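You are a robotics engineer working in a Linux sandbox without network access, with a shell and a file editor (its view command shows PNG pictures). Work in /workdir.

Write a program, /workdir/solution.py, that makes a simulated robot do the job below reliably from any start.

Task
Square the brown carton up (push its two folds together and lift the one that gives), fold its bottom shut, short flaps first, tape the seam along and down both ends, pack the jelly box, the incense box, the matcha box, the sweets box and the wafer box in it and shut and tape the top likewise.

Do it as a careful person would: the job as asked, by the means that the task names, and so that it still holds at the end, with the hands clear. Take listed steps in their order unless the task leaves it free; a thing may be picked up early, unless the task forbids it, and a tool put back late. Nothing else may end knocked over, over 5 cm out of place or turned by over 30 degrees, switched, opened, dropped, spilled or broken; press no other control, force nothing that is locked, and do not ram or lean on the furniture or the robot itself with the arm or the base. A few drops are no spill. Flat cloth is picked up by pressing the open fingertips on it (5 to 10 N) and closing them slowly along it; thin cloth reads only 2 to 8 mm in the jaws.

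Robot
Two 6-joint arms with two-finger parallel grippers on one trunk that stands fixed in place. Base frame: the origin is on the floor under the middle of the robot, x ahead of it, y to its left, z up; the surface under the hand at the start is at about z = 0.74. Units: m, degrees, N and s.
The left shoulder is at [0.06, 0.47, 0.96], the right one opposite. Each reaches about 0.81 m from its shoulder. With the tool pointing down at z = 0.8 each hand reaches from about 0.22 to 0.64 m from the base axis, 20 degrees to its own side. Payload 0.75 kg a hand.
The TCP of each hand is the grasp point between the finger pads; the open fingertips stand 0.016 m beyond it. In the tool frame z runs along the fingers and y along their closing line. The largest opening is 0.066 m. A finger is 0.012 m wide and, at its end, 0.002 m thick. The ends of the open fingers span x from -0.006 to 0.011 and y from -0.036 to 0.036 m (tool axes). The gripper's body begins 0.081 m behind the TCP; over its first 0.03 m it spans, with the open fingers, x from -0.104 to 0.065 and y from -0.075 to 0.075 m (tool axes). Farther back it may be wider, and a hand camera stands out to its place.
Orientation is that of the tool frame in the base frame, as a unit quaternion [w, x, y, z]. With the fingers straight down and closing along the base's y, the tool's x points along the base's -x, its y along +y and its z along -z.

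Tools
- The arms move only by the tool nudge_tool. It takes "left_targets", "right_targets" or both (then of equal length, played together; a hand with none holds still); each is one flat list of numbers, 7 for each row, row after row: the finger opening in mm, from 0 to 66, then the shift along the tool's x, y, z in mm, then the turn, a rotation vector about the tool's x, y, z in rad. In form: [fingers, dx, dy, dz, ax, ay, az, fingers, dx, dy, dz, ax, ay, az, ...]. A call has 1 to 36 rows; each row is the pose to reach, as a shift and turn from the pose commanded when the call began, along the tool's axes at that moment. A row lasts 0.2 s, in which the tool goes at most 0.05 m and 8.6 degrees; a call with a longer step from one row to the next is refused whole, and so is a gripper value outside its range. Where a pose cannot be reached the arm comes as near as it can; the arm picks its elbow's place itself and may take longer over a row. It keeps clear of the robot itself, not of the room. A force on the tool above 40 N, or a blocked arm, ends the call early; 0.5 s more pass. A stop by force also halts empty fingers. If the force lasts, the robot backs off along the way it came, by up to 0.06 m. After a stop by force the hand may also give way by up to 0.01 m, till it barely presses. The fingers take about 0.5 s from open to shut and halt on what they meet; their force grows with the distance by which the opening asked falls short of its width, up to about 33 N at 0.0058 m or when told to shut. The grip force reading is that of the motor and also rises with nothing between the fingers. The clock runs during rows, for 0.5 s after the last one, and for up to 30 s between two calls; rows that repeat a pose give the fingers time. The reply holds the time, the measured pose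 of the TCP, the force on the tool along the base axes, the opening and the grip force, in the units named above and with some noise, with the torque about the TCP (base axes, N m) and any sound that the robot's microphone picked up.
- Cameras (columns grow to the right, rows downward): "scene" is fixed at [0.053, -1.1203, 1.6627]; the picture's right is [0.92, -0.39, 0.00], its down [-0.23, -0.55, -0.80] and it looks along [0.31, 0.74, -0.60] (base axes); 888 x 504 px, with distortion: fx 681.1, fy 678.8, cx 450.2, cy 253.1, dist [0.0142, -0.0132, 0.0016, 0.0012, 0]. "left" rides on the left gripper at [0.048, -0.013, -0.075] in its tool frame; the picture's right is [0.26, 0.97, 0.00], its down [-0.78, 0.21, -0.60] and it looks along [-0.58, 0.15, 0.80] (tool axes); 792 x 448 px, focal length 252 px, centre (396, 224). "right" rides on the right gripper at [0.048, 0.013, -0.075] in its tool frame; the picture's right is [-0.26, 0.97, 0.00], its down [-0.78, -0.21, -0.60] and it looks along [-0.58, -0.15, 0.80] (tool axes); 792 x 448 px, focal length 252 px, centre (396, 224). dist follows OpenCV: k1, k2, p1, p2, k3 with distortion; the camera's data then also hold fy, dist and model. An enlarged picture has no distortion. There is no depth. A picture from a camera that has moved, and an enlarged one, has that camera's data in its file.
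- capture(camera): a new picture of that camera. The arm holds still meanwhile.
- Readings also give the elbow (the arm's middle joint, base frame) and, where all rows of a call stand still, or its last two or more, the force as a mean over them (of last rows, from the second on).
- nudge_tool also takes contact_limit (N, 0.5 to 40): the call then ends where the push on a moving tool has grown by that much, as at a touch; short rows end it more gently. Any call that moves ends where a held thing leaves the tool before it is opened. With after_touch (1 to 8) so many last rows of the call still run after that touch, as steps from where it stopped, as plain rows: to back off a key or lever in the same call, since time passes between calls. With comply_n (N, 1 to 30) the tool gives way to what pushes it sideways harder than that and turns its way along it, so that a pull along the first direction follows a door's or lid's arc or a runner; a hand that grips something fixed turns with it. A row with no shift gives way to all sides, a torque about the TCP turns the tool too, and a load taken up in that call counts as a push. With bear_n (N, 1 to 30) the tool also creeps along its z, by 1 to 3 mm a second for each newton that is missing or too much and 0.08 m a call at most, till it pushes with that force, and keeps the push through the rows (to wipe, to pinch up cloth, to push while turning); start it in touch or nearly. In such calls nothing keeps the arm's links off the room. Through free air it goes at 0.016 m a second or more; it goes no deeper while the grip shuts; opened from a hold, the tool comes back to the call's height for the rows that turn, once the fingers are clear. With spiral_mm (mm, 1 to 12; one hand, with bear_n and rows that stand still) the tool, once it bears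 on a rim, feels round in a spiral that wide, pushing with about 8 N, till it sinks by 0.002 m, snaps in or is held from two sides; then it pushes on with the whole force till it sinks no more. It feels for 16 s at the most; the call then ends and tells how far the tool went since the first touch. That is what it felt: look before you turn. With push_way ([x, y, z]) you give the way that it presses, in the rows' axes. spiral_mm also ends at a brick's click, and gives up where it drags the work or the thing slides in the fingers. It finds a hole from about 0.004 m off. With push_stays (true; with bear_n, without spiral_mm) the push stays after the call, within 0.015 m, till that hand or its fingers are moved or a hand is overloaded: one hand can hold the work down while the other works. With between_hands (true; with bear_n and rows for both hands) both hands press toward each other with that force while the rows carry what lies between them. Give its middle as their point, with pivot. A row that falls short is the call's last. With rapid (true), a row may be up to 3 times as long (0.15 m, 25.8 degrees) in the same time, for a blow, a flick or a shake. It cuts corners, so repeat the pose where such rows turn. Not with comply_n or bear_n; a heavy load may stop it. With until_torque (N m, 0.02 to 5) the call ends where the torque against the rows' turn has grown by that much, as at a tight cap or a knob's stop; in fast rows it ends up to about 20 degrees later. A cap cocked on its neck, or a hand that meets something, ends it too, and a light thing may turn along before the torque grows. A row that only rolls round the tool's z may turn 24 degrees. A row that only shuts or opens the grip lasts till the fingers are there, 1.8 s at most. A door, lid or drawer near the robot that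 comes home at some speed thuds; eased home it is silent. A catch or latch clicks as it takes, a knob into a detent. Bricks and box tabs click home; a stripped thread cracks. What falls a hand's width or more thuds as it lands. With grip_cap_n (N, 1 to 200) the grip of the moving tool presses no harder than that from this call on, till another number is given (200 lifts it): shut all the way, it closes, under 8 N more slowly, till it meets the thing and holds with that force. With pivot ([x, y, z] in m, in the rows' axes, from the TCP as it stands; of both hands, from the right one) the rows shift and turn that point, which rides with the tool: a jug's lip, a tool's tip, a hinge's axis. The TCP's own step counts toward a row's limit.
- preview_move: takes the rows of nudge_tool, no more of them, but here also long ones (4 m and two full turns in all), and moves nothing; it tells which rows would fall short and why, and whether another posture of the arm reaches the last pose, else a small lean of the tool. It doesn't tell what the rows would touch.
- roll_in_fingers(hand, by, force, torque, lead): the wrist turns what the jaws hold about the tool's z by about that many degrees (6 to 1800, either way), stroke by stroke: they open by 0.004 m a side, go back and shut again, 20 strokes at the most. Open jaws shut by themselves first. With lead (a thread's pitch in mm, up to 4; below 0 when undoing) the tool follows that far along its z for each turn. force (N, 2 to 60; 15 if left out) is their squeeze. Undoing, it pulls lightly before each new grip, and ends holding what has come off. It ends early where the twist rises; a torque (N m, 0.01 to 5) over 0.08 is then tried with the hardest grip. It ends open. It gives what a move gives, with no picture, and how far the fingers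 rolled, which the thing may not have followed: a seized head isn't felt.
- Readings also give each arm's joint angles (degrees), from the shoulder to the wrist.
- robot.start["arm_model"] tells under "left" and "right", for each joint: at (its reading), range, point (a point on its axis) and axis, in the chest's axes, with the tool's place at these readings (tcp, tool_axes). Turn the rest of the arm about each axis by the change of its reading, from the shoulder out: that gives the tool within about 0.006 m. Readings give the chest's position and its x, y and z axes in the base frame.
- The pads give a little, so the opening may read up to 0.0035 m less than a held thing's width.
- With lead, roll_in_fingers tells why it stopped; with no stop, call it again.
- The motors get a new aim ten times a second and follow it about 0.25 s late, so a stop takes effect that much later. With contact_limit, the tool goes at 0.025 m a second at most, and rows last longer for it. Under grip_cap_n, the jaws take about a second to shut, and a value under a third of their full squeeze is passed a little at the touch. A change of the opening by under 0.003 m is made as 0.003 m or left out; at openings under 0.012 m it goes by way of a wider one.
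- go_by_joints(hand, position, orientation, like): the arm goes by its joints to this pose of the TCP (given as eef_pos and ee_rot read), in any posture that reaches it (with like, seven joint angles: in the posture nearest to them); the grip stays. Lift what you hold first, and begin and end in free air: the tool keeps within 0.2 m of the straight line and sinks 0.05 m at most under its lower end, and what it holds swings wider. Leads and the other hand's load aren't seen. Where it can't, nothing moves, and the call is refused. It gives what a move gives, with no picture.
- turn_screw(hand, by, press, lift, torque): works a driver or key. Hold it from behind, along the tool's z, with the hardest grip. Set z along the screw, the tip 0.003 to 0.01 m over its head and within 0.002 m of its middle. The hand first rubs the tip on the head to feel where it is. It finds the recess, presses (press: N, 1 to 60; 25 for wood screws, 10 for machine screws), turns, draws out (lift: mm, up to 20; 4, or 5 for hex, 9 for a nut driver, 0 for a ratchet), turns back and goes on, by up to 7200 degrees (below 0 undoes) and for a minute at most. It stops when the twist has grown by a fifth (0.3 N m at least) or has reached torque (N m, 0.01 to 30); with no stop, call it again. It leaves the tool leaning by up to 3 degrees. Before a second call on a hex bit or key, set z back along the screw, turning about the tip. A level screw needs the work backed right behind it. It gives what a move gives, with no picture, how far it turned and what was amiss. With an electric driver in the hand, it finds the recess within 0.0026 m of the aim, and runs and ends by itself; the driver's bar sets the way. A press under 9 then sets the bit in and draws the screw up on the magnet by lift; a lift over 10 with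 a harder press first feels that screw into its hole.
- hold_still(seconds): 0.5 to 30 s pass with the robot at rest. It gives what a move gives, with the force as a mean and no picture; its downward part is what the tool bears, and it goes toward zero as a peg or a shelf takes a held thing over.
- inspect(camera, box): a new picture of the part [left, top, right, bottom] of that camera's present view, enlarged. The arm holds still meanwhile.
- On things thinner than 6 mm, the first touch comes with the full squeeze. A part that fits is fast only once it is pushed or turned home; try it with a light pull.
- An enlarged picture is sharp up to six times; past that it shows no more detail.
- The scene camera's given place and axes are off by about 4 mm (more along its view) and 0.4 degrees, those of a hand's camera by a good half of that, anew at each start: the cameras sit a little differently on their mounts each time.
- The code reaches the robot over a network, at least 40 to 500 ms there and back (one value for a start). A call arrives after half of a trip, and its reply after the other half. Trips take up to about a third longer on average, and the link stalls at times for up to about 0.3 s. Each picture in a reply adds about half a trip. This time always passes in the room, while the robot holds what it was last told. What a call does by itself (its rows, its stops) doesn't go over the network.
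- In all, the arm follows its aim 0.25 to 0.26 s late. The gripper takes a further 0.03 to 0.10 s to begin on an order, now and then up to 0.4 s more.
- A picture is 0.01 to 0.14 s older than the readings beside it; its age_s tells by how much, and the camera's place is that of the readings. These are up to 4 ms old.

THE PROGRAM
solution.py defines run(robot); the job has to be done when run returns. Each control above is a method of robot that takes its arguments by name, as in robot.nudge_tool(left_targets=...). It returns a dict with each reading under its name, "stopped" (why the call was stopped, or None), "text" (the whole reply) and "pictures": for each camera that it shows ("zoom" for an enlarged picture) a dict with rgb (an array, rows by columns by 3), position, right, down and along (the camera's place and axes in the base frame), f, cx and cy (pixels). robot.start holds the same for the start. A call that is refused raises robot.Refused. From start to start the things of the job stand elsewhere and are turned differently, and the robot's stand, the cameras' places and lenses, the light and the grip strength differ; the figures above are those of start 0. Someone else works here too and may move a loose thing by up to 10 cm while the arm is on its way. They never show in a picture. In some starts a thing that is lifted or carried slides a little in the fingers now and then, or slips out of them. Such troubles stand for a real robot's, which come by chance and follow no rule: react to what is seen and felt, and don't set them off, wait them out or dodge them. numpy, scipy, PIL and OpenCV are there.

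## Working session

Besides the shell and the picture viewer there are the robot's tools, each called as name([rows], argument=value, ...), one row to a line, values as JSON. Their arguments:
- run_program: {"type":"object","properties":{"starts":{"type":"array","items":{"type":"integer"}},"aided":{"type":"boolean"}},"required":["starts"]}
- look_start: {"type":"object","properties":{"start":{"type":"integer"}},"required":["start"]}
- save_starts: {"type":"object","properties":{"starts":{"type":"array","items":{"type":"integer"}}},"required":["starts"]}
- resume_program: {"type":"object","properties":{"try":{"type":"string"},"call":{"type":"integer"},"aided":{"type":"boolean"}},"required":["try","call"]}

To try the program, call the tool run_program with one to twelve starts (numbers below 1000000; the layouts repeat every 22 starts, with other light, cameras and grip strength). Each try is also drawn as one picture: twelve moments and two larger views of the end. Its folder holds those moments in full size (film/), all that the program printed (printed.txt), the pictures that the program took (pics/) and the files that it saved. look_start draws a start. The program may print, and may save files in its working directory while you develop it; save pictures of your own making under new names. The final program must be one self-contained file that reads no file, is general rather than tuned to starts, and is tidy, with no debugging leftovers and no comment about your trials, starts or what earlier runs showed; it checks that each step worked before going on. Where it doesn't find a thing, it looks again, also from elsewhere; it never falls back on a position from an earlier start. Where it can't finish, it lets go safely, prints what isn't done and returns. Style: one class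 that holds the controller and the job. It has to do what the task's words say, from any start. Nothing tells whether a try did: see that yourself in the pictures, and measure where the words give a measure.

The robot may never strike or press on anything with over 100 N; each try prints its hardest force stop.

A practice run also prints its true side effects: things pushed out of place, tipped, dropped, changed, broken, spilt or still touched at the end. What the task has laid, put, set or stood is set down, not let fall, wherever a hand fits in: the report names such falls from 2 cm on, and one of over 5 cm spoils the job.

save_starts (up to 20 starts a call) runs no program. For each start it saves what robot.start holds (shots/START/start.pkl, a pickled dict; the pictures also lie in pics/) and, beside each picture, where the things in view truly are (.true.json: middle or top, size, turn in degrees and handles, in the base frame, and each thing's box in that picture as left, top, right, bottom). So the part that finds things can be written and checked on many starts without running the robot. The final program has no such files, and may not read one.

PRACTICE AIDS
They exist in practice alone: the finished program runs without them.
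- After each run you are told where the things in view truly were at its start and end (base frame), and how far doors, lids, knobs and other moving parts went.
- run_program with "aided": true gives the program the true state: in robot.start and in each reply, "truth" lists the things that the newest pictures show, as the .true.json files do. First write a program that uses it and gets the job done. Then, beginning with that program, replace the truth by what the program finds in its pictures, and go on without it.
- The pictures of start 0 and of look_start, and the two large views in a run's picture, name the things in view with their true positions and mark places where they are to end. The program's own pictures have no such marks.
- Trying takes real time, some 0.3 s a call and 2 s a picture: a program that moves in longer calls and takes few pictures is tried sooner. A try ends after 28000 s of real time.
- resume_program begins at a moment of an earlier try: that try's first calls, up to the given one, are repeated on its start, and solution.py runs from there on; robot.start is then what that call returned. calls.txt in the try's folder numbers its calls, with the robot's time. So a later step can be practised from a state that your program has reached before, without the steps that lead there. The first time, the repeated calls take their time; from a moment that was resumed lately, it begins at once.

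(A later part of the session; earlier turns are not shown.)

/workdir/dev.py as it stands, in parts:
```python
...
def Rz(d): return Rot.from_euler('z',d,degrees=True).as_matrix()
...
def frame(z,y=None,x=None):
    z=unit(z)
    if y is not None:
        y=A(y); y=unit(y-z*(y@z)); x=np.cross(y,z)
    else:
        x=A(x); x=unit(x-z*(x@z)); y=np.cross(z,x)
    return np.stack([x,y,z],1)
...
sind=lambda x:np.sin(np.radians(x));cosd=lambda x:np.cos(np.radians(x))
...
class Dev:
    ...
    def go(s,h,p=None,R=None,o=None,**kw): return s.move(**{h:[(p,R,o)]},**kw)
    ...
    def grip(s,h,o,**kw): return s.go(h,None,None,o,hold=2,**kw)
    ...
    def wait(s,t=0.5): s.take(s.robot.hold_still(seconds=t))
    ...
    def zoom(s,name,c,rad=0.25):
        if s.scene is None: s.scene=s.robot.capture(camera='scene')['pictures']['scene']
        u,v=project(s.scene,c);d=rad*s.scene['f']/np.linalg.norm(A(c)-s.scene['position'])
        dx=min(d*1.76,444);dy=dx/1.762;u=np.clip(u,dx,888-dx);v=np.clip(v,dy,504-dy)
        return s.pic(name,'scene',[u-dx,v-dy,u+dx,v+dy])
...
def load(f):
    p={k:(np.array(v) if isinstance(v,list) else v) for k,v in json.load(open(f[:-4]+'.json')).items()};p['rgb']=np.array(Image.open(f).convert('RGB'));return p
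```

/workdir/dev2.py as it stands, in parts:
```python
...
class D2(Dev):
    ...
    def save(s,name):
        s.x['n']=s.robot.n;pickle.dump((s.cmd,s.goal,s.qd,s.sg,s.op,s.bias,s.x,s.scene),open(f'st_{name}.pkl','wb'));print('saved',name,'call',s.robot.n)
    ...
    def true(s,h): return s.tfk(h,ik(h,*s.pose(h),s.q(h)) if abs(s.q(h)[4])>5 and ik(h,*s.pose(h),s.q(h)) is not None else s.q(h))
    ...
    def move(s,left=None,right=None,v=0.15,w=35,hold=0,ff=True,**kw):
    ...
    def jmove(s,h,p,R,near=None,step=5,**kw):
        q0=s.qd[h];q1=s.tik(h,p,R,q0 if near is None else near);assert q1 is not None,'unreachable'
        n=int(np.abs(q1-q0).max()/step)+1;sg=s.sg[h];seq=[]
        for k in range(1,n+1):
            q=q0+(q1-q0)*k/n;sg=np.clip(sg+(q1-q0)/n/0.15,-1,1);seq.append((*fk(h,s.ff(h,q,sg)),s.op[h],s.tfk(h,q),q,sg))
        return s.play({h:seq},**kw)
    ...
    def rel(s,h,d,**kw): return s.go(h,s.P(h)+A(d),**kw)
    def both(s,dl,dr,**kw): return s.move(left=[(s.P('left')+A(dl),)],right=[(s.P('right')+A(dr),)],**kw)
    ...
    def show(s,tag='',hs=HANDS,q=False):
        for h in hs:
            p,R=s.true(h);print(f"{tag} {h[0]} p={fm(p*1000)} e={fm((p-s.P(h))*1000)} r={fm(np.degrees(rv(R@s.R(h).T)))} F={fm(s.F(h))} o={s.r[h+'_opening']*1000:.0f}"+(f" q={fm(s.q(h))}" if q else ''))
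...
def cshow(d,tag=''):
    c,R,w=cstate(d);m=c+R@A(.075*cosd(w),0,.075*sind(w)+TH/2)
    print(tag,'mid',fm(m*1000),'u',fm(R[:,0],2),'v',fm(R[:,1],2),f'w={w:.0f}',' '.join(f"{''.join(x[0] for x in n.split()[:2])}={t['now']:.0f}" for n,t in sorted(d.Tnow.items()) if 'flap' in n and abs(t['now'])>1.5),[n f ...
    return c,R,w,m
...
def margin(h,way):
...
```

```bash
cd /workdir && cat dev.py && cat dev2.py && cat solution.py && cat vw
```

```text
import numpy as np, cv2, json, time
from scipy.spatial.transform import Rotation as Rot
from PIL import Image
np.set_printoptions(precision=4,suppress=True,linewidth=170)
A=lambda *a: np.array(a if len(a)>1 else a[0],float)
def unit(v): v=np.asarray(v,float); return v/np.linalg.norm(v)
def Rx(d): return Rot.from_euler('x',d,degrees=True).as_matrix()
def Ry(d): return Rot.from_euler('y',d,degrees=True).as_matrix()
def Rz(d): return Rot.from_euler('z',d,degrees=True).as_matrix()
def Rax(ax,d): return Rot.from_rotvec(unit(ax)*np.radians(d)).as_matrix()
def q2R(q): return Rot.from_quat([q[1],q[2],q[3],q[0]]).as_matrix()
def R2q(R): x,y,z,w=Rot.from_matrix(R).as_quat(); return [w,x,y,z]
def rv(R): return Rot.from_matrix(R).as_rotvec()
def frame(z,y=None,x=None):
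    z=unit(z)
    if y is not None:
        y=A(y); y=unit(y-z*(y@z)); x=np.cross(y,z)
    else:
        x=A(x); x=unit(x-z*(x@z)); y=np.cross(z,x)
    return np.stack([x,y,z],1)
DOWN=frame([0,0,-1],[0,1,0])
SH={'left':A(0.06,0.47,0.96),'right':A(0.06,-0.47,0.96)}
SG={'left':-1,'right':1}
LO=A(-175,-104,2,-175,-105,-175);HI=A(175,70,178,175,126,175)
L1=np.hypot(0.0596,0.3);A1=np.degrees(np.arctan2(0.0596,0.3));L2=0.3;L3=0.1998
def fk(h,q,allp=False):
    s=SG[h];R=Rz(s*q[0])@Ry(q[1]);e=SH[h]+R@A(0.0596,0,0.3)
    R=R@Ry(q[2]);w=e+R@A(0,0,L2);R=R@Rz(s*q[3])@Ry(q[4])@Rz(s*q[5]);p=w+R@A(0,0,L3)
    return (p,R,e,w) if allp else (p,R)
def ik_all(h,p,R):
    s=SG[h];w=A(p)-R[:,2]*L3-SH[h];r=np.hypot(w[0],w[1]);d=np.linalg.norm(w)
    c=(d*d-L1*L1-L2*L2)/(2*L1*L2)
    if abs(c)>1: return []
    b=np.degrees(np.arccos(c));q1=np.degrees(np.arctan2(w[1],w[0]))
    a=np.degrees(np.arctan2(r,w[2])-np.arctan2(L2*np.sin(np.radians(b)),L1+L2*np.cos(np.radians(b))))
    q2=a-A1;q3=b+A1
    M=(Rz(q1)@Ry(q2+q3)).T@R
    t=np.degrees(np.arccos(np.clip(M[2,2],-1,1)));f=np.degrees(np.arctan2(M[1,2],M[0,2]));g=np.degrees(np.arctan2(M[2,1],-M[2,0]))
    wr=lambda x:(x+180)%360-180
    return [A(s*q1,q2,q3,s*f,t,s*g),A(s*q1,q2,q3,wr(s*f+180),-t,wr(s*g+180))]
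def ik(h,p,R,near=None):
    S=[q for q in ik_all(h,p,R) if np.all(q>=LO) and np.all(q<=HI)]
    if not S: return None
    near=A(0,0,90,0,80,0) if near is None else near
    return min(S,key=lambda q:np.abs(q-near)[3:].sum())
def project(p,X):
    d=np.asarray(X,float)-p['position']
    x=d@p['right'];y=d@p['down'];z=np.maximum(d@p['along'],1e-6)
    x=x/z;y=y/z
    if 'dist' in p:
        k1,k2,p1,p2,k3=p['dist'];r2=np.minimum(x*x+y*y,1.5)
        s=1+k1*r2+k2*r2**2+k3*r2**3
        x,y=x*s+2*p1*x*y+p2*(r2+2*x*x),y*s+p1*(r2+2*y*y)+2*p2*x*y
    return np.stack([p['f']*x+p['cx'],p.get('fy',p['f'])*y+p['cy']],-1)
fm=lambda v,n=0:'None' if v is None else ','.join(f'{x:.{n}f}' for x in v)
Z=A(0,0,1)
sind=lambda x:np.sin(np.radians(x));cosd=lambda x:np.cos(np.radians(x))
HANDS=('left','right')
class Count:
    def __init__(s,r): s.r=r;s.n=0
    def __getattr__(s,k):
        f=getattr(s.r,k)
        def g(**kw): s.n+=1;return f(**kw)
        return g
class Dev:
    def __init__(s,robot):
        s.robot=Count(robot);s.r=robot.start;s.T={};s.cmd={};s.op={};s.n=0
        s.take(s.r)
        if 'left_eef_pos' not in s.r: s.take(s.robot.hold_still(seconds=0.5))
        for h in HANDS:
            s.cmd[h]=s.pose(h);s.op[h]=66 if s.r[h+'_opening']>0.06 else 0
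        s.scene=robot.start.get('pictures',{}).get('scene')
    def take(s,r):
        if 'left_eef_pos' in r: s.r=r
        s.Tnow={t['name'].replace('brown carton ',''):t for t in r.get('truth',[])}
        s.T.update(s.Tnow)
        for l in r['text'].split('\n'):
            if any(k in l.lower() for k in('sound','heard','stop','short')) and not l.startswith('stops so'): print('   !',l[:200])
        return r
    def pose(s,h): return A(s.r[h+'_eef_pos']),q2R(s.r[h+'_ee_rot'])
    def q(s,h): return np.delete(A(s.r[h+'_joint angles']),2)
    def F(s,h): return A(s.r[h+'_ft_force'])
    def rows(s,h,way,v,w):
        p0,R0=s.cmd[h];o=s.op[h];out=[]
        for x in way:
            p1=p0 if x[0] is None else A(x[0]);R1=R0 if len(x)<2 or x[1] is None else x[1]
            if len(x)>2 and x[2] is not None: o=x[2]
            out.append((p0,R0,p1,R1,o,max(1,np.linalg.norm(p1-p0)/(v*0.2),np.degrees(np.linalg.norm(rv(R0.T@R1)))/(w*0.2))))
            p0,R0=p1,R1
        return out
    def move(s,left=None,right=None,v=0.15,w=35,hold=0,**kw):
        ways={h:s.rows(h,x,v,w) for h,x in(('left',left),('right',right)) if x is not None}
        N=[int(np.ceil(max(ways[h][k][5] for h in ways)-1e-6)) for k in range(len(next(iter(ways.values()))))]
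        seq={h:[] for h in ways}
        for h in ways:
            for (p0,R0,p1,R1,o,_),n in zip(ways[h],N):
                d=rv(R0.T@R1)
                seq[h]+=[(p0+(p1-p0)*k/n,R0@Rot.from_rotvec(d*k/n).as_matrix(),o) for k in range(1,n+1)]
            seq[h]+=[seq[h][-1]]*hold
        for k in range(0,sum(N)+hold,36):
            args={}
            for h in ways:
                p0,R0=s.cmd[h];fl=[]
                for p,R,o in seq[h][k:k+36]: fl+=[float(o),*map(float,R0.T@(p-p0)*1000),*map(float,rv(R0.T@R))]
                args[h+'_targets']=fl
            r=s.take(s.robot.nudge_tool(**args,**kw))
            for h in ways:
                p,R,o=seq[h][k:k+36][-1];s.op[h]=o
                s.cmd[h]=s.pose(h) if r['stopped'] or 'bear_n' in kw or 'comply_n' in kw else (p,R)
            if r['stopped']:
                return False
        return True
    def go(s,h,p=None,R=None,o=None,**kw): return s.move(**{h:[(p,R,o)]},**kw)
    def rel(s,h,d,**kw): return s.go(h,s.cmd[h][0]+A(d),**kw)
    def fix(s,h,p,R=None,n=2,tol=0.0015):
        for _ in range(n):
            pm,Rm=s.pose(h);e=A(p)-pm
            if np.linalg.norm(e)<tol: break
            s.go(h,s.cmd[h][0]+e,None if R is None else R@Rm.T@s.cmd[h][1],hold=1)
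    def grip(s,h,o,**kw): return s.go(h,None,None,o,hold=2,**kw)
    def joints(s,h,p,R,like=None):
        kw={} if like is None else dict(like=[float(x) for x in np.insert(like,2,0)])
        r=s.take(s.robot.go_by_joints(hand=h,position=[float(x) for x in p],orientation=[float(x) for x in R2q(R)],**kw))
        s.cmd[h]=(A(p),R) if not r['stopped'] else s.pose(h)
        if r['stopped']: print('   STOPPED',r['stopped'])
    def wait(s,t=0.5): s.take(s.robot.hold_still(seconds=t))
    def show(s,tag='',hs=HANDS,q=False):
        for h in hs:
            p,R=s.pose(h);print(f"{tag} {h[0]} p={fm(p*1000)} e={fm((p-s.cmd[h][0])*1000)} F={fm(s.F(h))} o={s.r[h+'_opening']*1000:.0f}"+(f" q={fm(s.q(h))}" if q else ''))
    def pic(s,name,cam='scene',box=None):
        r=s.take(s.robot.capture(camera=cam) if box is None else s.robot.inspect(camera=cam,box=[int(b) for b in box]))
        p=r['pictures'][cam if box is None else 'zoom']
        if cam=='scene' and box is None: s.scene=p
        Image.fromarray(p['rgb']).save(f'p{s.n:02d}_{name}.png');s.n+=1
        return p
    def zoom(s,name,c,rad=0.25):
        if s.scene is None: s.scene=s.robot.capture(camera='scene')['pictures']['scene']
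        u,v=project(s.scene,c);d=rad*s.scene['f']/np.linalg.norm(A(c)-s.scene['position'])
        dx=min(d*1.76,444);dy=dx/1.762;u=np.clip(u,dx,888-dx);v=np.clip(v,dy,504-dy)
        return s.pic(name,'scene',[u-dx,v-dy,u+dx,v+dy])
    def carton(s,tag=''):
        b=s.Tnow.get('brown carton',{})
        print(tag,'C',b.get('centre'),b.get('yaw'),b.get('tilt'),' '.join(f"{''.join(w[0] for w in n.split()[:2])}={t['now']:.0f}" for n,t in sorted(s.Tnow.items()) if 'now' in t and (abs(t['now'])>0.5 or 'wall' in n)))
CAMP={'left':A(0.048,-0.013,-0.075),'right':A(0.048,0.013,-0.075)}
def camR(h):
    s=1 if h=='left' else -1
    M=np.array([[0.26*s,0.97,0],[-0.78,0.21*s,-0.6],[-0.58,0.15*s,0.8]]).T
    U,_,V=np.linalg.svd(M);return U@V
def handcam(h,p,R):
    C=R@camR(h);return dict(position=p+R@CAMP[h],right=C[:,0],down=C[:,1],along=C[:,2],f=252.2,cx=396,cy=224)
def jpath(h,q0,q1,step=5):
    n=int(np.abs(q1-q0).max()/step)+1
    return [fk(h,q0+(q1-q0)*k/n) for k in range(1,n+1)]
def jac(h,q):
    p,R=fk(h,q);J=np.zeros((6,6))
    for k in range(6):
        e=np.zeros(6);e[k]=1e-3;p1,R1=fk(h,q+e);J[:,k]=np.r_[p1-p,rv(R1@R.T)]/np.radians(1e-3)
    return J
def load(f):
    p={k:(np.array(v) if isinstance(v,list) else v) for k,v in json.load(open(f[:-4]+'.json')).items()};p['rgb']=np.array(Image.open(f).convert('RGB'));return p
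from dev import *
import pickle
CAL={8:{'left':([-0.2,-0.4,-0.1,0.4,-1.3,-0.1],[-0.1,0.5,0.2],[-6,0,-1]),'right':([0.6,0.2,-0.3,-3.3,0.4,-0.6],[-0.4,0,0.6],[1.6,3.7,1.5])}}
def grav(h,q):
    p,R,e,w=fk(h,q,True);r=lambda x:(x-SH[h])@Rz(SG[h]*q[0])[:,0]
    c=w+R@A(-0.01,0,0.08)
    return 9.81*(0.8*r(e)/2+0.8*(r(e)+r(w))/2+0.9*r(c))
class D2(Dev):
    def __init__(s,robot,layout=8,state=None):
        super().__init__(robot)
        s.cal=CAL.get(layout,{h:([0]*6,[0]*3,[0]*3) for h in HANDS})
        s.goal={};s.qd={};s.sg={};s.bias={h:np.zeros(6) for h in HANDS};s.x={}
        if state:
            st=pickle.load(open(state if state.startswith('/') else __import__('glob').glob(f'/workdir/runs/{state.split(":")[0]}_*/st_{state.split(":")[1]}.pkl')[0],'rb'))
            s.cmd,s.goal,s.qd,s.sg,s.op,s.bias,s.x,s.scene=st;s.robot.n+=s.x.get('n',0);return
        for h in HANDS:
            s.qd[h]=s.q(h);s.sg[h]=np.zeros(6);s.sync(h)
    def save(s,name):
        s.x['n']=s.robot.n;pickle.dump((s.cmd,s.goal,s.qd,s.sg,s.op,s.bias,s.x,s.scene),open(f'st_{name}.pkl','wb'));print('saved',name,'call',s.robot.n)
    def ff(s,h,q,sg):
        k=SG[h];R1=Rz(k*q[0]);R2=R1@Ry(q[1]);R3=R2@Ry(q[2]);R4=R3@Rz(k*q[3]);R5=R4@Ry(q[4]);R6=R5@Rz(k*q[5])
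        t=lambda ax,v:np.cross(v,-Z)@ax
        hand=R6[:,2]-0.17*R6[:,0];y=R1[:,1]
        sag=A(0,t(y,0.2*hand+0.65*R3[:,2]+0.95*R2@unit([.0596,0,.3])),t(y,0.1*hand+0.38*R3[:,2]),t(k*R3[:,2],0.43*hand),t(R4[:,1],0.22*hand),t(k*R5[:,2],0.3*hand))
        return q-sag+sg*A(0.13,0.8,0.38,0.12,0.18,0.2)+s.bias[h]
    def sync(s,h,q=None):
        q=s.q(h) if q is None else q
        s.sg[h]=np.sign(q-s.q(h));s.bias[h]*=0;qc=s.ff(h,q,s.sg[h]);s.joints(h,*fk(h,qc),like=qc);s.qd[h]=q;s.goal[h]=s.tfk(h,q)
    def jump(s,h,p,R,near=None):
        q=s.tik(h,p,R,s.qd[h] if near is None else near);assert q is not None,'unreachable';s.sync(h,q)
    def tfk(s,h,q):
        o,b,t=s.cal[h];p,R=fk(h,q+o);B=Rot.from_rotvec(np.radians(b)).as_matrix()
        return SH[h]+B@(p-SH[h])+A(t)/1000,B@R
    def tik(s,h,p,R,near=None):
        o,b,t=s.cal[h];B=Rot.from_rotvec(np.radians(b)).as_matrix()
        q=ik(h,SH[h]+B.T@(A(p)-A(t)/1000-SH[h]),B.T@R,near)
        return None if q is None else q-o
    def true(s,h): return s.tfk(h,ik(h,*s.pose(h),s.q(h)) if abs(s.q(h)[4])>5 and ik(h,*s.pose(h),s.q(h)) is not None else s.q(h))
    def P(s,h): return s.goal[h][0]
    def R(s,h): return s.goal[h][1]
    def move(s,left=None,right=None,v=0.15,w=35,hold=0,ff=True,**kw):
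        ways={}
        for h,way in (('left',left),('right',right)):
            if way is None: continue
            p0,R0=s.goal[h];o=s.op[h];ways[h]=[]
            for x in way:
                p1=p0 if x[0] is None else A(x[0]);R1=R0 if len(x)<2 or x[1] is None else x[1]
                if len(x)>2 and x[2] is not None: o=x[2]
                ways[h].append((p0,R0,p1,R1,o,max(1,np.linalg.norm(p1-p0)/(v*0.2),np.degrees(np.linalg.norm(rv(R0.T@R1)))/(w*0.2))));p0,R0=p1,R1
        N=[int(np.ceil(max(ways[h][k][5] for h in ways)-1e-6)) for k in range(len(next(iter(ways.values()))))]
        seq={h:[] for h in ways}
        for h in ways:
            q=s.qd[h];sg=s.sg[h]
            for (p0,R0,p1,R1,o,_),n in zip(ways[h],N):
                d=rv(R0.T@R1)
                for k in range(1,n+1):
                    g=(p0+(p1-p0)*k/n,R0@Rot.from_rotvec(d*k/n).as_matrix());q1=s.tik(h,*g,q)
                    assert q1 is not None and np.abs(q1-q).max()<75,f'unreachable {h} {g[0]} {q} {q1} {ik_all(h,*g)}'
                    if ff: sg=np.clip(sg+(q1-q)/0.15,-1,1)
                    q=q1;seq[h].append((*fk(h,s.ff(h,q,sg)),o,g,q,sg))
            seq[h]+=[seq[h][-1]]*hold
        return s.play(seq,**kw)
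    def jmove(s,h,p,R,near=None,step=5,**kw):
        q0=s.qd[h];q1=s.tik(h,p,R,q0 if near is None else near);assert q1 is not None,'unreachable'
        n=int(np.abs(q1-q0).max()/step)+1;sg=s.sg[h];seq=[]
        for k in range(1,n+1):
            q=q0+(q1-q0)*k/n;sg=np.clip(sg+(q1-q0)/n/0.15,-1,1);seq.append((*fk(h,s.ff(h,q,sg)),s.op[h],s.tfk(h,q),q,sg))
        return s.play({h:seq},**kw)
    def play(s,seq,**kw):
        out={h:[] for h in seq};prev={h:s.cmd[h] for h in seq}
        for k in range(len(next(iter(seq.values())))):
            n=int(max(max(np.linalg.norm(seq[h][k][0]-prev[h][0])/0.049,np.degrees(np.linalg.norm(rv(prev[h][1].T@seq[h][k][1])))/8.4) for h in seq))+1
            for h in seq:
                p0,R0=prev[h];p1,R1=seq[h][k][:2];d=rv(R0.T@R1)
                out[h]+=[(p0+(p1-p0)*j/n,R0@Rot.from_rotvec(d*j/n).as_matrix(),*seq[h][k][2:]) for j in range(1,n+1)];prev[h]=(p1,R1)
        for k in range(0,len(next(iter(out.values()))),36):
            args={}
            for h in out:
                p0,R0=s.cmd[h];fl=[]
                for p,R,o,*_ in out[h][k:k+36]: fl+=[float(o),*map(float,R0.T@(p-p0)*1000),*map(float,rv(R0.T@R))]
                args[h+'_targets']=fl
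            r=s.take(s.robot.nudge_tool(**args,**kw))
            for h in out:
                p,R,s.op[h],s.goal[h],s.qd[h],s.sg[h]=out[h][k:k+36][-1];s.cmd[h]=(p,R)
                if r['stopped']: s.cmd[h]=s.pose(h);s.goal[h]=s.true(h);s.qd[h]=s.q(h)
            if r['stopped']: return False
        return True
    def rel(s,h,d,**kw): return s.go(h,s.P(h)+A(d),**kw)
    def both(s,dl,dr,**kw): return s.move(left=[(s.P('left')+A(dl),)],right=[(s.P('right')+A(dr),)],**kw)
    def fix(s,*hs):
        seq={}
        for h in hs:
            q=ik(h,*s.pose(h),s.q(h));e=s.qd[h]-q;m=np.abs(e)>A(.08,.1,.1,.3,.2,.4)
            same=m&(np.sign(e)==np.sign(s.sg[h]));s.bias[h]=s.bias[h]+same*e
            sg=np.where(m,np.sign(e),s.sg[h]);seq[h]=[(*fk(h,s.ff(h,s.qd[h],sg)),s.op[h],s.goal[h],s.qd[h],sg)]*2
        s.play(seq)
    def show(s,tag='',hs=HANDS,q=False):
        for h in hs:
            p,R=s.true(h);print(f"{tag} {h[0]} p={fm(p*1000)} e={fm((p-s.P(h))*1000)} r={fm(np.degrees(rv(R@s.R(h).T)))} F={fm(s.F(h))} o={s.r[h+'_opening']*1000:.0f}"+(f" q={fm(s.q(h))}" if q else ''))
def tipz(R,o=66):
    "depth of the lowest fingertip point below the TCP"
    return max(-(R@A(x,y*(o/2000+0.003),0.016))[2] for x in(-.006,.008) for y in(-1,1))
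ROLLER=A(0.235,-0.034,0)
def gunR(s,beta):
    x=-s*cosd(beta)-Z*sind(beta);y=-s*sind(beta)+Z*cosd(beta);return np.stack([x,y,np.cross(x,y)],1)
def gun(d,tag=''):
    g=d.Tnow.get('red tape gun')
    if not g: print(tag,'gun unseen');return
    p,R=d.true('right');H=A(g['handles'][0]);c=A(g['centre'])
    print(tag,'gun H',fm(R.T@(H-p)*1000),'c',fm(R.T@(c-p)*1000),g['yaw'],g['tilt'],'M',d.r['right_moment'],'gf',d.r['right_grip_force'],[n for n in d.Tnow if n.split()[-1] not in('box','flap','wall','gun','inside','carton')])
def gunrel(d,h='right'):
    "gun frame in the tool frame, from the truth"
    g=d.Tnow.get('red tape gun')
    if not g: return None
    p,R=d.true(h);H=R.T@(A(g['handles'][0])-p);c=R.T@(A(g['centre'])-p);v=c-H
    sy=np.sign(v[1]);th=np.degrees(np.arctan2(v[0],v[2]));a=np.degrees(np.arcsin(abs(v[1])/np.linalg.norm(v)))-10
    gx=A(sind(th),0,cosd(th));gy=A(0,sy,0);G=np.stack([gx,gy,np.cross(gx,gy)],1)@Rz(a)
    return H,G,th,a
def gshow(d,tag=''):
    x=gunrel(d);p,R=d.true('right')
    if x is None: print(tag,'gun unseen');return
    H,G,th,a=x;print(tag,'roller',fm((p+R@(H+G@ROLLER))*1000),f'th={th:.0f} a={a:.1f} H',fm(H*1000),'e',fm((p-d.P('right'))*1000),'F',fm(d.F('right')),[(n,d.Tnow[n]) for n in d.Tnow if n.split()[-1] not in('box','flap','wall','gun','inside','carton')])
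TH=0.0035
def cparts(w,fl={}):
    "centres of the carton's parts in the root frame (origin front wall centre; x to right wall, y to top, z inward)"
    e=A(cosd(w),0,sind(w));c0=A(-.11,0,TH/2);c1=A(.11,0,TH/2);c2=c1+.15*e;c3=c0+.15*e;out={}
    for n,a,b,hh in(('front',c0,c1,.0505),('right',c1,c2,.0465),('back',c2,c3,.0505),('left',c3,c0,.0465)):
        t=unit(b-a);inn=np.cross(t,A(0,1,0));m=(a+b)/2-inn*TH/2;out[n+' wall' if n!='front' else 'brown carton']=m
        for e_,sg in(('top',1),('bottom',-1)):
            k=f'{n} {e_} flap';f=fl.get(k,0);out[k]=m+A(0,sg*hh,0)+.0382*(A(0,sg,0)*cosd(f)+inn*sind(f))
    return out
def cstate(d):
    "root position, root axes and wall angle from the truth"
    N=d.Tnow;w=next((t['now'] if n!='back wall' else 180-t['now'] for n,t in N.items() if n.endswith('wall')),None)
    if w is None: w=d.x.get('w',90)
    d.x['w']=w
    P=cparts(w,{n:t['now'] for n,t in N.items() if 'flap' in n});ks=[k for k in P if k in N]
    X=A([P[k] for k in ks]);Y=A([N[k]['centre'] for k in ks]);R=Rot.align_vectors(Y-Y.mean(0),X-X.mean(0))[0].as_matrix()
    return Y.mean(0)-R@X.mean(0),R,w
def cshow(d,tag=''):
    c,R,w=cstate(d);m=c+R@A(.075*cosd(w),0,.075*sind(w)+TH/2)
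    print(tag,'mid',fm(m*1000),'u',fm(R[:,0],2),'v',fm(R[:,1],2),f'w={w:.0f}',' '.join(f"{''.join(x[0] for x in n.split()[:2])}={t['now']:.0f}" for n,t in sorted(d.Tnow.items()) if 'flap' in n and abs(t['now'])>1.5),[n for n in d.Tnow if n.split()[-1] not in('box','flap','wall','gun','inside','carton')] or '')
    return c,R,w,m
def touch_pose(c,inward,close,tilt,cam,press=0):
    "open fingertips on a wall at c; close = closing axis; tool tilted by tilt towards 'cam' side (cam = tool x at zero tilt)"
    z=inward*cosd(tilt)+cam*sind(tilt);x=cam*cosd(tilt)-inward*sind(tilt);R=np.stack([x,np.cross(z,x),z],1)
    return c+inward*(press-0.008*abs(sind(tilt)))-R@A(0.002,0,0.016),R
def dense(way,ds=0.02,da=8):
    out=[way[0][:2]]
    for a,b in zip(way,way[1:]):
        d=rv(a[1].T@b[1]);n=int(max(np.linalg.norm(b[0]-a[0])/ds,np.degrees(np.linalg.norm(d))/da))+1
        out+=[(a[0]+(b[0]-a[0])*k/n,a[1]@Rot.from_rotvec(d*k/n).as_matrix()) for k in range(1,n+1)]
    return out
def margin(h,way):
    "best (margin in degrees, first joints) over the wrist branches for following this path"
    P=dense(way);best=(-99,None)
    for q0 in ik_all(h,*P[0]):
        q=q0;mg=min((q-LO).min(),(HI-q).min())
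        for p,R in P[1:]:
            S=ik_all(h,p,R)
            if not S: mg=-90;break
            q1=min(S,key=lambda x:np.abs(x-q).max())
            if np.abs(q1-q).max()>45: mg=-50;break
            q=q1;mg=min(mg,(q-LO).min(),(HI-q).min(),q[2]-15)
        if mg>best[0]: best=(mg,q0)
    return best
FLIP=Rz(180)
import sys;sys.path.insert(0,'/workdir')
from dev2 import *
def run(robot):
    d=D2(robot,state='037:crept');d.wait()
    c,R,w,m=cshow(d);u,v,n=R.T;top=m+0.0465*Z
    G=frame(-Z,x=n);h=22
    W=lambda e,pre=2,dz=0:(top+n*0.005+Z*(0.076*sind(e)-h/1000+0.016+dz),G,min(66,220-152*cosd(e)-6-0.8*h+pre))
    def tip(s,a,du,r=.062,t=55,azd=-60):
        o=s*n;hinge=m+o*0.075+0.0505*Z+u*du;e=Z*cosd(a)-o*sind(a);nn=o*cosd(a)+Z*sind(a);az=Rz(azd)@o
        G=frame(-Z*cosd(t)-az*sind(t),x=az);return hinge+e*r+nn*0.008-G[:,2]*0.014,G,0
    L=lambda a:tip(-1,a,-0.08)
    d.op['left']=0;d.jmove('left',L(-20)[0]+0.04*Z,L(0)[1],near=margin('left',[L(-20),L(90)])[1]);d.go('left',*L(-20))
    d.op['right']=66;p=W(33,dz=0.025)[0];d.jmove('right',p+u*0.1+0.01*Z,G,near=margin('right',[W(33),W(0)])[1]);d.go('right',p);d.show('above',q=True);d.pic('above','right')
    d.move(right=[W(33)],v=0.05);cshow(d,33)
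    for es in((29,25,21),(17,12,6),):
        d.move(right=[W(e,dz=-0.003) for e in es],v=0.03);cshow(d,es[-1]);d.show('',['right'])
    d.move(right=[W(0,4,-0.009)],v=0.03);cshow(d,0);d.show('',['right']);d.zoom('wedge',top,0.2);d.save('wedge')
    for a in(20,40,52):
        d.move(left=[L(a)],v=0.05);cshow(d,a);d.show()
    d.zoom('fold',top,0.2);d.save('fold')
    d.grip('right',30);d.rel('right',0.06*Z);cshow(d,'out');d.rel('right',0.12*u+0.02*Z);d.show()
    for a in(65,80,105):
        d.move(left=[L(a)],v=0.05);cshow(d,a);d.show('',['left'])
    d.zoom('one',top,0.2);d.save('one')
#!/usr/bin/env python3
# vw [cols] [w] [pattern]: montage of the last run's saved pictures -> v/a.png
import sys,glob,os
from mont import mont
r=os.environ.get('R')
r=glob.glob(f'/workdir/runs/{r}_*')[0] if r else sorted(glob.glob('/workdir/runs/*'),key=lambda x:int(os.path.basename(x).split('_')[0]))[-1]
pats=sys.argv[3:] or ['p[0-9]*.png']
f=[x for p in pats for x in sorted(glob.glob(r+'/'+p))]
mont(f,'/workdir/v/a.png',int(sys.argv[1]),int(sys.argv[2]));print(r,len(f))
```

View /workdir/start0/pics/000_scene.png

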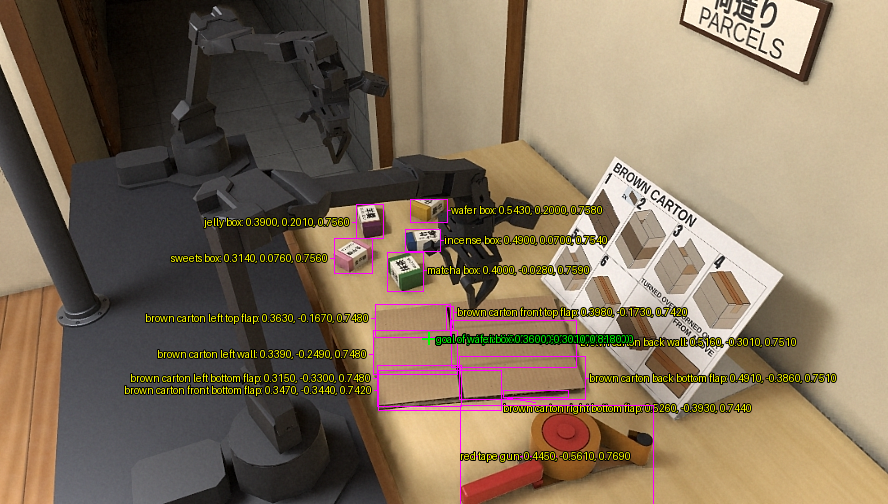

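```bash
cd /workdir; ls runs | tail -5; cat runs/039_start8/printed.txt; python3 - <<'E'
import json
t=json.load(open('/workdir/shots/8/'+[f for f in __import__('os').listdir('/workdir/shots/8') if f.endswith('.json')][0])) if False else None
import glob
f=glob.glob('/workdir/shots/8/**/*scene*.true.json',recursive=True)
print(f)
for x in json.load(open(f[0])): print(x)
E
```

```text
035_start8
036_start8
037_start8
038_start8
039_start8
 mid 359,-28,866 u -0.01,-1.00,-0.00 v -0.00,0.00,-1.00 w=88 lb=55 rb=58 
above l p=250,63,980 e=-0,-0,-1 r=0,0,0 F=-1,1,0 o=0 q=67,-3,128,-78,7,81
above r p=363,-29,975 e=-1,-1,2 r=0,-0,-0 F=-13,-18,-7 o=66 q=54,37,50,3,92,-123
33 mid 359,-28,866 u -0.01,-1.00,-0.00 v -0.00,0.00,-1.00 w=88 bt=2 lb=55 rb=58 
21 mid 359,-28,866 u -0.01,-1.00,-0.00 v -0.00,0.00,-1.00 w=88 bt=2 lb=55 rb=58 
 r p=364,-28,934 e=0,1,3 r=-0,-0,-0 F=3,4,6 o=57
6 mid 358,-30,866 u -0.01,-1.00,-0.00 v -0.00,0.00,-1.00 w=88 lb=56 rb=60 
 r p=364,-27,917 e=0,1,5 r=0,-0,-0 F=4,6,10 o=45
0 mid 360,-29,866 u -0.00,-1.00,-0.00 v 0.00,0.00,-1.00 w=89 bt=2 lb=58 rb=63 
 r p=366,-25,914 e=2,3,16 r=1,-1,-1 F=7,10,21 o=43
saved wedge call 99
20 mid 364,-30,866 u -0.01,-1.00,-0.00 v 0.00,0.00,-1.00 w=89 bt=4 fb=3 ft=-2 lb=57 rb=63 
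 l p=283,59,983 e=-10,-3,-3 r=1,-1,-2 F=-12,13,-1 o=0
 r p=370,-26,914 e=6,2,16 r=2,-1,-2 F=10,10,16 o=43
40 mid 373,-34,866 u -0.04,-1.00,-0.00 v 0.00,0.00,-1.00 w=90 bt=6 fb=5 ft=-4 lb=57 rb=63 
 l p=297,55,981 e=-16,-7,4 r=0,-0,-2 F=-20,12,3 o=0
 r p=377,-31,914 e=13,-2,16 r=2,-2,-2 F=12,6,15 o=43
52 mid 379,-39,866 u -0.08,-1.00,-0.00 v -0.00,0.00,-1.00 w=90 bt=8 fb=5 ft=-7 lb=57 rb=63 
 l p=307,53,980 e=-16,-9,11 r=-1,-1,-3 F=-22,14,9 o=0
 r p=382,-35,913 e=18,-7,16 r=1,-2,-3 F=12,0,12 o=43
saved fold call 103
out mid 393,-35,866 u -0.07,-1.00,-0.00 v -0.00,0.00,-1.00 w=90 bt=7 fb=5 ft=-6 lb=56 rb=58 
 l p=321,57,980 e=-2,-5,11 r=-1,-1,-1 F=-5,2,4 o=0
 r p=361,-146,979 e=-2,2,1 r=0,0,0 F=10,11,3 o=30
65 mid 399,-45,866 u -0.15,-0.99,-0.00 v 0.00,0.00,-1.00 w=88 lb=55 rb=-22 
 l p=329,55,980 e=-3,-7,21 r=-2,-2,-1 F=-12,8,12 o=0
80 mid 404,-47,866 u -0.16,-0.99,0.00 v 0.00,-0.00,-1.00 w=89 fb=3 lb=56 rb=-21 
 l p=336,54,979 e=-3,-8,35 r=-4,-2,-1 F=-13,11,20 o=0
105 mid 414,-49,863 u -0.17,-0.99,0.00 v 0.01,-0.00,-1.00 w=90 fb=4 lb=56 rb=-20 
 l p=347,51,975 e=6,-11,59 r=-7,-4,-0 F=-6,3,34 o=0
saved one call 110
['/workdir/shots/8/pics/000_scene.true.json']
time_s
things
```

```bash
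cd /workdir && ls runs/001*/ runs/002*/ | head -50; ls v; python3 - <<'E'
import json
for x in json.load(open('/workdir/shots/8/pics/000_scene.true.json'))['things']: print(x)
E
```

```text
a.png
b.png
{'name': 'brown carton', 'centre': [0.426, -0.128, 0.742], 'size': [0.22, 0.101, 0.004], 'yaw': -98.0, 'tilt': 0, 'foot_top_z': [0.74, 0.743]}
{'name': 'jelly box', 'centre': [0.347, 0.07, 0.756], 'size': [0.11, 0.042, 0.032], 'yaw': -83.0, 'tilt': 0, 'foot_top_z': [0.74, 0.772], 'box': [340, 142, 381, 207]}
{'name': 'brown carton inside', 'top': [0.382, -0.122, 0.818], 'size': [0.208, 0.138], 'yaw': -98.0}
{'name': 'incense box', 'centre': [0.429, 0.1, 0.754], 'size': [0.1, 0.038, 0.028], 'yaw': -92.0, 'tilt': 0, 'foot_top_z': [0.74, 0.768], 'box': [396, 130, 423, 185]}
{'name': 'matcha box', 'centre': [0.618, 0.038, 0.759], 'size': [0.075, 0.05, 0.038], 'yaw': 87.0, 'tilt': 0, 'foot_top_z': [0.74, 0.778], 'box': [511, 143, 551, 195]}
{'name': 'sweets box', 'centre': [0.495, 0.241, 0.756], 'size': [0.07, 0.048, 0.032], 'yaw': -131.0, 'tilt': 0, 'foot_top_z': [0.74, 0.772], 'box': [416, 78, 460, 121]}
{'name': 'wafer box', 'centre': [0.618, 0.15, 0.758], 'size': [0.085, 0.05, 0.036], 'yaw': 24.0, 'tilt': 0, 'foot_top_z': [0.74, 0.776], 'box': [488, 100, 547, 149]}
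{'name': 'brown carton left bottom flap', 'centre': [0.347, -0.081, 0.748], 'handles': [[0.314, -0.101, 0.749]], 'moves': 'turns', 'axis': [-0.14, -0.99, 0.03], 'pivot': [0.385, -0.087, 0.748], 'now': 0.0, 'shut_open': [90.0, 0.0], 'box': [335, 213, 395, 287]}
{'name': 'brown carton front bottom flap', 'centre': [0.338, -0.116, 0.742], 'handles': [[0.314, -0.076, 0.742]], 'moves': 'turns', 'axis': [0.14, 0.99, 0.0], 'pivot': [0.376, -0.121, 0.742], 'now': 0.0, 'shut_open': [90.0, 0.0], 'box': [334, 215, 387, 290]}
{'name': 'brown carton left wall', 'centre': [0.431, -0.094, 0.748], 'moves': 'turns', 'axis': [-0.99, 0.14, 0.0], 'pivot': [0.42, -0.168, 0.749], 'now': 2.0, 'shut_open': [90.0, 0.0], 'box': [388, 212, 458, 288]}
{'name': 'brown carton back bottom flap', 'centre': [0.316, -0.264, 0.751], 'handles': [[0.282, -0.295, 0.751]], 'moves': 'turns', 'axis': [-0.14, -0.99, 0.0], 'pivot': [0.354, -0.27, 0.751], 'now': 0.0, 'shut_open': [90.0, 0.0], 'box': [311, 290, 386, 436]}
{'name': 'brown carton back wall', 'centre': [0.404, -0.277, 0.751], 'moves': 'turns', 'axis': [-0.99, 0.14, 0.0], 'pivot': [0.389, -0.386, 0.749], 'now': 178.0, 'shut_open': [90.0, 0.0], 'box': [374, 287, 462, 439]}
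{'name': 'brown carton right bottom flap', 'centre': [0.315, -0.299, 0.744], 'handles': [[0.289, -0.271, 0.744]], 'moves': 'turns', 'axis': [0.14, 0.99, -0.03], 'pivot': [0.353, -0.305, 0.744], 'now': -0.0, 'shut_open': [90.0, 0.0], 'box': [315, 436, 374, 437]}
{'name': 'brown carton left top flap', 'centre': [0.515, -0.106, 0.748], 'handles': [[0.544, -0.11, 0.748]], 'moves': 'turns', 'axis': [0.14, 0.99, -0.03], 'pivot': [0.477, -0.1, 0.748], 'now': 0.0, 'shut_open': [90.0, 0.0], 'box': [456, 212, 511, 287]}
{'name': 'brown carton front top flap', 'centre': [0.514, -0.141, 0.742], 'handles': [[0.543, -0.145, 0.742]], 'moves': 'turns', 'axis': [-0.14, -0.99, 0.0], 'pivot': [0.476, -0.136, 0.742], 'now': 0.0, 'shut_open': [90.0, 0.0], 'box': [459, 214, 513, 290]}
{'name': 'brown carton right wall', 'centre': [0.399, -0.312, 0.744], 'moves': 'turns', 'axis': [-0.99, 0.14, 0.0], 'pivot': [0.41, -0.237, 0.743], 'now': 2.0, 'shut_open': [90.0, 0.0], 'box': [378, 439, 458, 440]}ls: cannot access 'runs/001*/': No such file or directory
ls: cannot access 'runs/002*/': No such file or directory
```

```bash
cd /workdir && ls runs | head -12; ls runs/003*/ 2>/dev/null | head -20; find runs -iname '*card*' | head
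```

```text
003_start2
004_start14
005_start14
006_start8
007_start8
008_start8
009_start8
010_start8
011_start8
012_start8
013_start8
014_start8
calls.txt
card.png
card1.png
card2.png
carton.png
film
film.png
pics
printed.txt
solution.py
runs/003_start2/card2.png
runs/003_start2/card.png
runs/003_start2/card1.png
```

View /workdir/runs/003_start2/card.png

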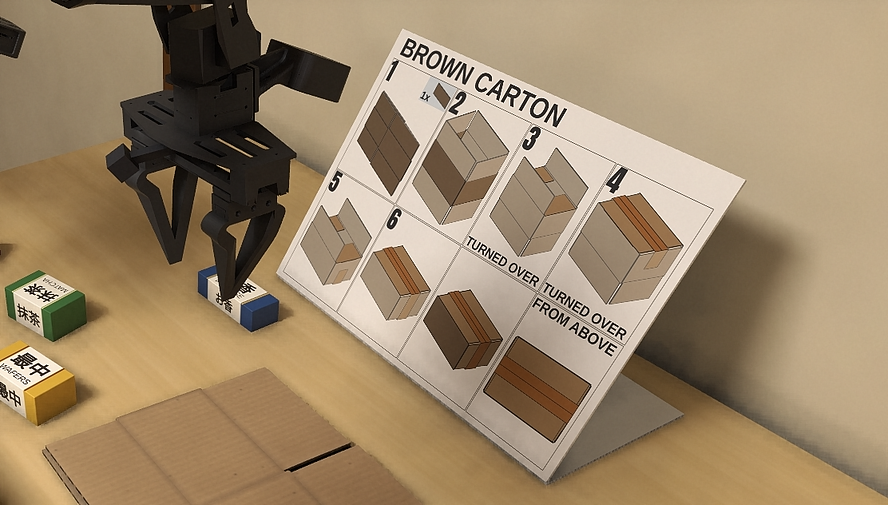

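```bash
cd /workdir && cat runs/031_start8/solution.py; cat runs/031_start8/printed.txt | cut -c1-160; ls runs/031_start8
```

```text
import sys;sys.path.insert(0,'/workdir')
from dev2 import *
def run(robot):
    d=D2(robot,state='030:r');d.wait()
    c,R,w,m=cshow(d);u,v,n=R.T
    def tip(s,r,a,t):
        o=s*u;hinge=m+o*0.11+0.0465*Z;e=Z*cosd(a)-o*sind(a);nn=o*cosd(a)+Z*sind(a)
        G=frame(-Z*cosd(t)-o*sind(t),x=o);return hinge+e*r+nn*0.009-G[:,2]*0.014,G
    T=lambda s,a:tip(s,.05 if a<=90 else .05-(a-90)*0.0004,a,45 if a<=90 else 45-(a-90)*0.5)
    h='left';p,G=T(-1,-15);d.jmove(h,p+0.07*Z,G,near=margin(h,[T(-1,-15),T(-1,135)])[1]);d.go(h,p);d.go('right',*T(1,-15));d.save('stand')
    mv=lambda L,**k:d.move(left=[T(-1,a) for a in L],right=[T(1,a) for a in L],**k)
    mv((0,30),v=0.06);cshow(d,'30');d.show();mv((60,90),v=0.06);cshow(d,'90');d.show();d.zoom('90',m+0.05*Z,0.2)
    for a in(105,120,135,145):
        mv((90,60,30),v=0.1);cshow(d,' rest')
        mv((60,90,a),v=0.08,hold=2);cshow(d,a);d.show(a)
    d.zoom('145',m+0.05*Z,0.2)
    mv((90,60,30),v=0.1);cshow(d,' rest');d.wait(10);cshow(d,' rest');d.save('r')
 mid 356,-26,866 u -0.00,-1.00,0.00 v -0.00,-0.00,-1.00 w=87  
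saved stand call 68
30 mid 355,-28,866 u 0.00,-1.00,-0.00 v 0.00,0.00,-1.00 w=87 lb=21 rb=23 
 l p=359,81,971 e=4,5,0 r=0,-0,1 F=-8,13,1 o=0
 r p=358,-133,971 e=2,-5,0 r=-0,-0,-1 F=-9,-12,1 o=0
90 mid 355,-29,866 u -0.00,-1.00,0.00 v -0.00,-0.00,-1.00 w=87 lb=85 rb=87 
 l p=358,46,937 e=3,2,5 r=-0,-1,0 F=-7,12,4 o=0
 r p=358,-99,936 e=3,-3,4 r=1,-0,-0 F=1,-4,8 o=0
 rest mid 354,-28,866 u -0.00,-1.00,-0.00 v -0.00,0.00,-1.00 w=87 lb=44 rb=45 
105 mid 355,-29,866 u -0.00,-1.00,-0.00 v 0.00,0.00,-1.00 w=87 lb=96 rb=100 
105 l p=356,44,929 e=0,-3,8 r=-1,-0,0 F=-7,6,3 o=0
105 r p=356,-98,926 e=1,1,5 r=1,-0,0 F=-8,-6,2 o=0
 rest mid 355,-29,866 u -0.00,-1.00,-0.00 v 0.00,0.00,-1.00 w=87 lb=50 rb=51 
120 mid 355,-28,866 u 0.00,-1.00,0.00 v -0.00,-0.00,-1.00 w=89 lb=102 rb=113 
120 l p=356,50,927 e=1,-3,13 r=-2,-1,0 F=-7,11,10 o=0
120 r p=356,-103,919 e=1,2,5 r=1,-0,-0 F=-9,-6,3 o=0
 rest mid 355,-29,866 u -0.00,-1.00,-0.00 v 0.00,0.00,-1.00 w=88 lb=55 rb=58 
135 mid 355,-28,866 u 0.00,-1.00,0.00 v -0.00,-0.00,-1.00 w=88 lb=110 rb=124 
135 l p=355,54,924 e=-1,-6,14 r=-2,-1,-0 F=-8,8,8 o=0
135 r p=355,-108,916 e=-0,4,6 r=1,-0,-0 F=-8,-5,2 o=0
 rest mid 355,-29,866 u -0.01,-1.00,0.00 v 0.00,-0.00,-1.00 w=87 lb=60 rb=65 
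145 mid 354,-25,866 u -0.00,-1.00,-0.00 v 0.00,0.00,-1.00 w=88 lb=115 rb=133 
145 l p=354,58,922 e=-2,-7,14 r=-2,-1,-0 F=-8,8,8 o=0
145 r p=355,-112,915 e=-1,5,7 r=1,-1,-0 F=-8,-4,3 o=0
 rest mid 354,-28,866 u -0.01,-1.00,0.00 v 0.00,-0.00,-1.00 w=87 lb=64 rb=72 
 rest mid 354,-28,866 u -0.01,-1.00,0.00 v 0.00,-0.00,-1.00 w=87 lb=64 rb=72 
saved r call 82
calls.txt
film
film.png
p00_90.png
p01_145.png
pics
printed.txt
solution.py
st_r.pkl
st_stand.pkl
```

```bash
cd /workdir && cat > solution.py <<'E'
import sys;sys.path.insert(0,'/workdir')
from dev2 import *
def run(robot):
    d=D2(robot,state='031:r');d.wait()
    c,R,w,m=cshow(d);u,v,n=R.T;top=m+0.0465*Z
    d.both(-0.06*u+0.03*Z,0.03*u+0.03*Z)
    G=frame(-Z,x=-n);cen=top+n*0.022
    W=lambda z,o:(cen+Z*(z/1000+0.016),G,o)
    def tip(s,a,du,r=.062,t=55,azd=-60):
        o=s*n;hinge=m+o*0.075+0.0505*Z+u*du;e=Z*cosd(a)-o*sind(a);nn=o*cosd(a)+Z*sind(a);az=Rz(azd)@o
        G=frame(-Z*cosd(t)-az*sind(t),x=az);return hinge+e*r+nn*0.008-G[:,2]*0.014,G,0
    L=lambda a:tip(-1,a,-0.07)
    d.rel('left',0.04*Z);d.jmove('left',L(-20)[0]+0.04*Z,L(0)[1],near=margin('left',[L(-20),L(90)])[1]);d.go('left',*L(-20))
    p=W(50,48)[0];d.jmove('right',p+u*0.12+0.01*Z,G,near=margin('right',[W(50,0),W(0,0)])[1]);d.go('right',p,G,46);d.show('above',q=True)
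    d.move(right=[W(8,46)],v=0.05);cshow(d,'in');d.save('in')
    d.grip('right',66,grip_cap_n=12);cshow(d,'open');d.show('',['right']);print(d.r['right_grip_force'])
    for z in(0,-8,-16,-24,-30):
        d.move(right=[W(z,66)],v=0.03);cshow(d,z);d.show('',['right']);print(d.r['right_grip_force'])
    d.zoom('wedge',top,0.2);d.save('wedge')
    for a in(20,45,70,95):
        d.move(left=[L(a)],v=0.05);cshow(d,a);d.show()
    d.zoom('fold',top,0.2);d.save('fold')
E
```

```text
(no output)
```

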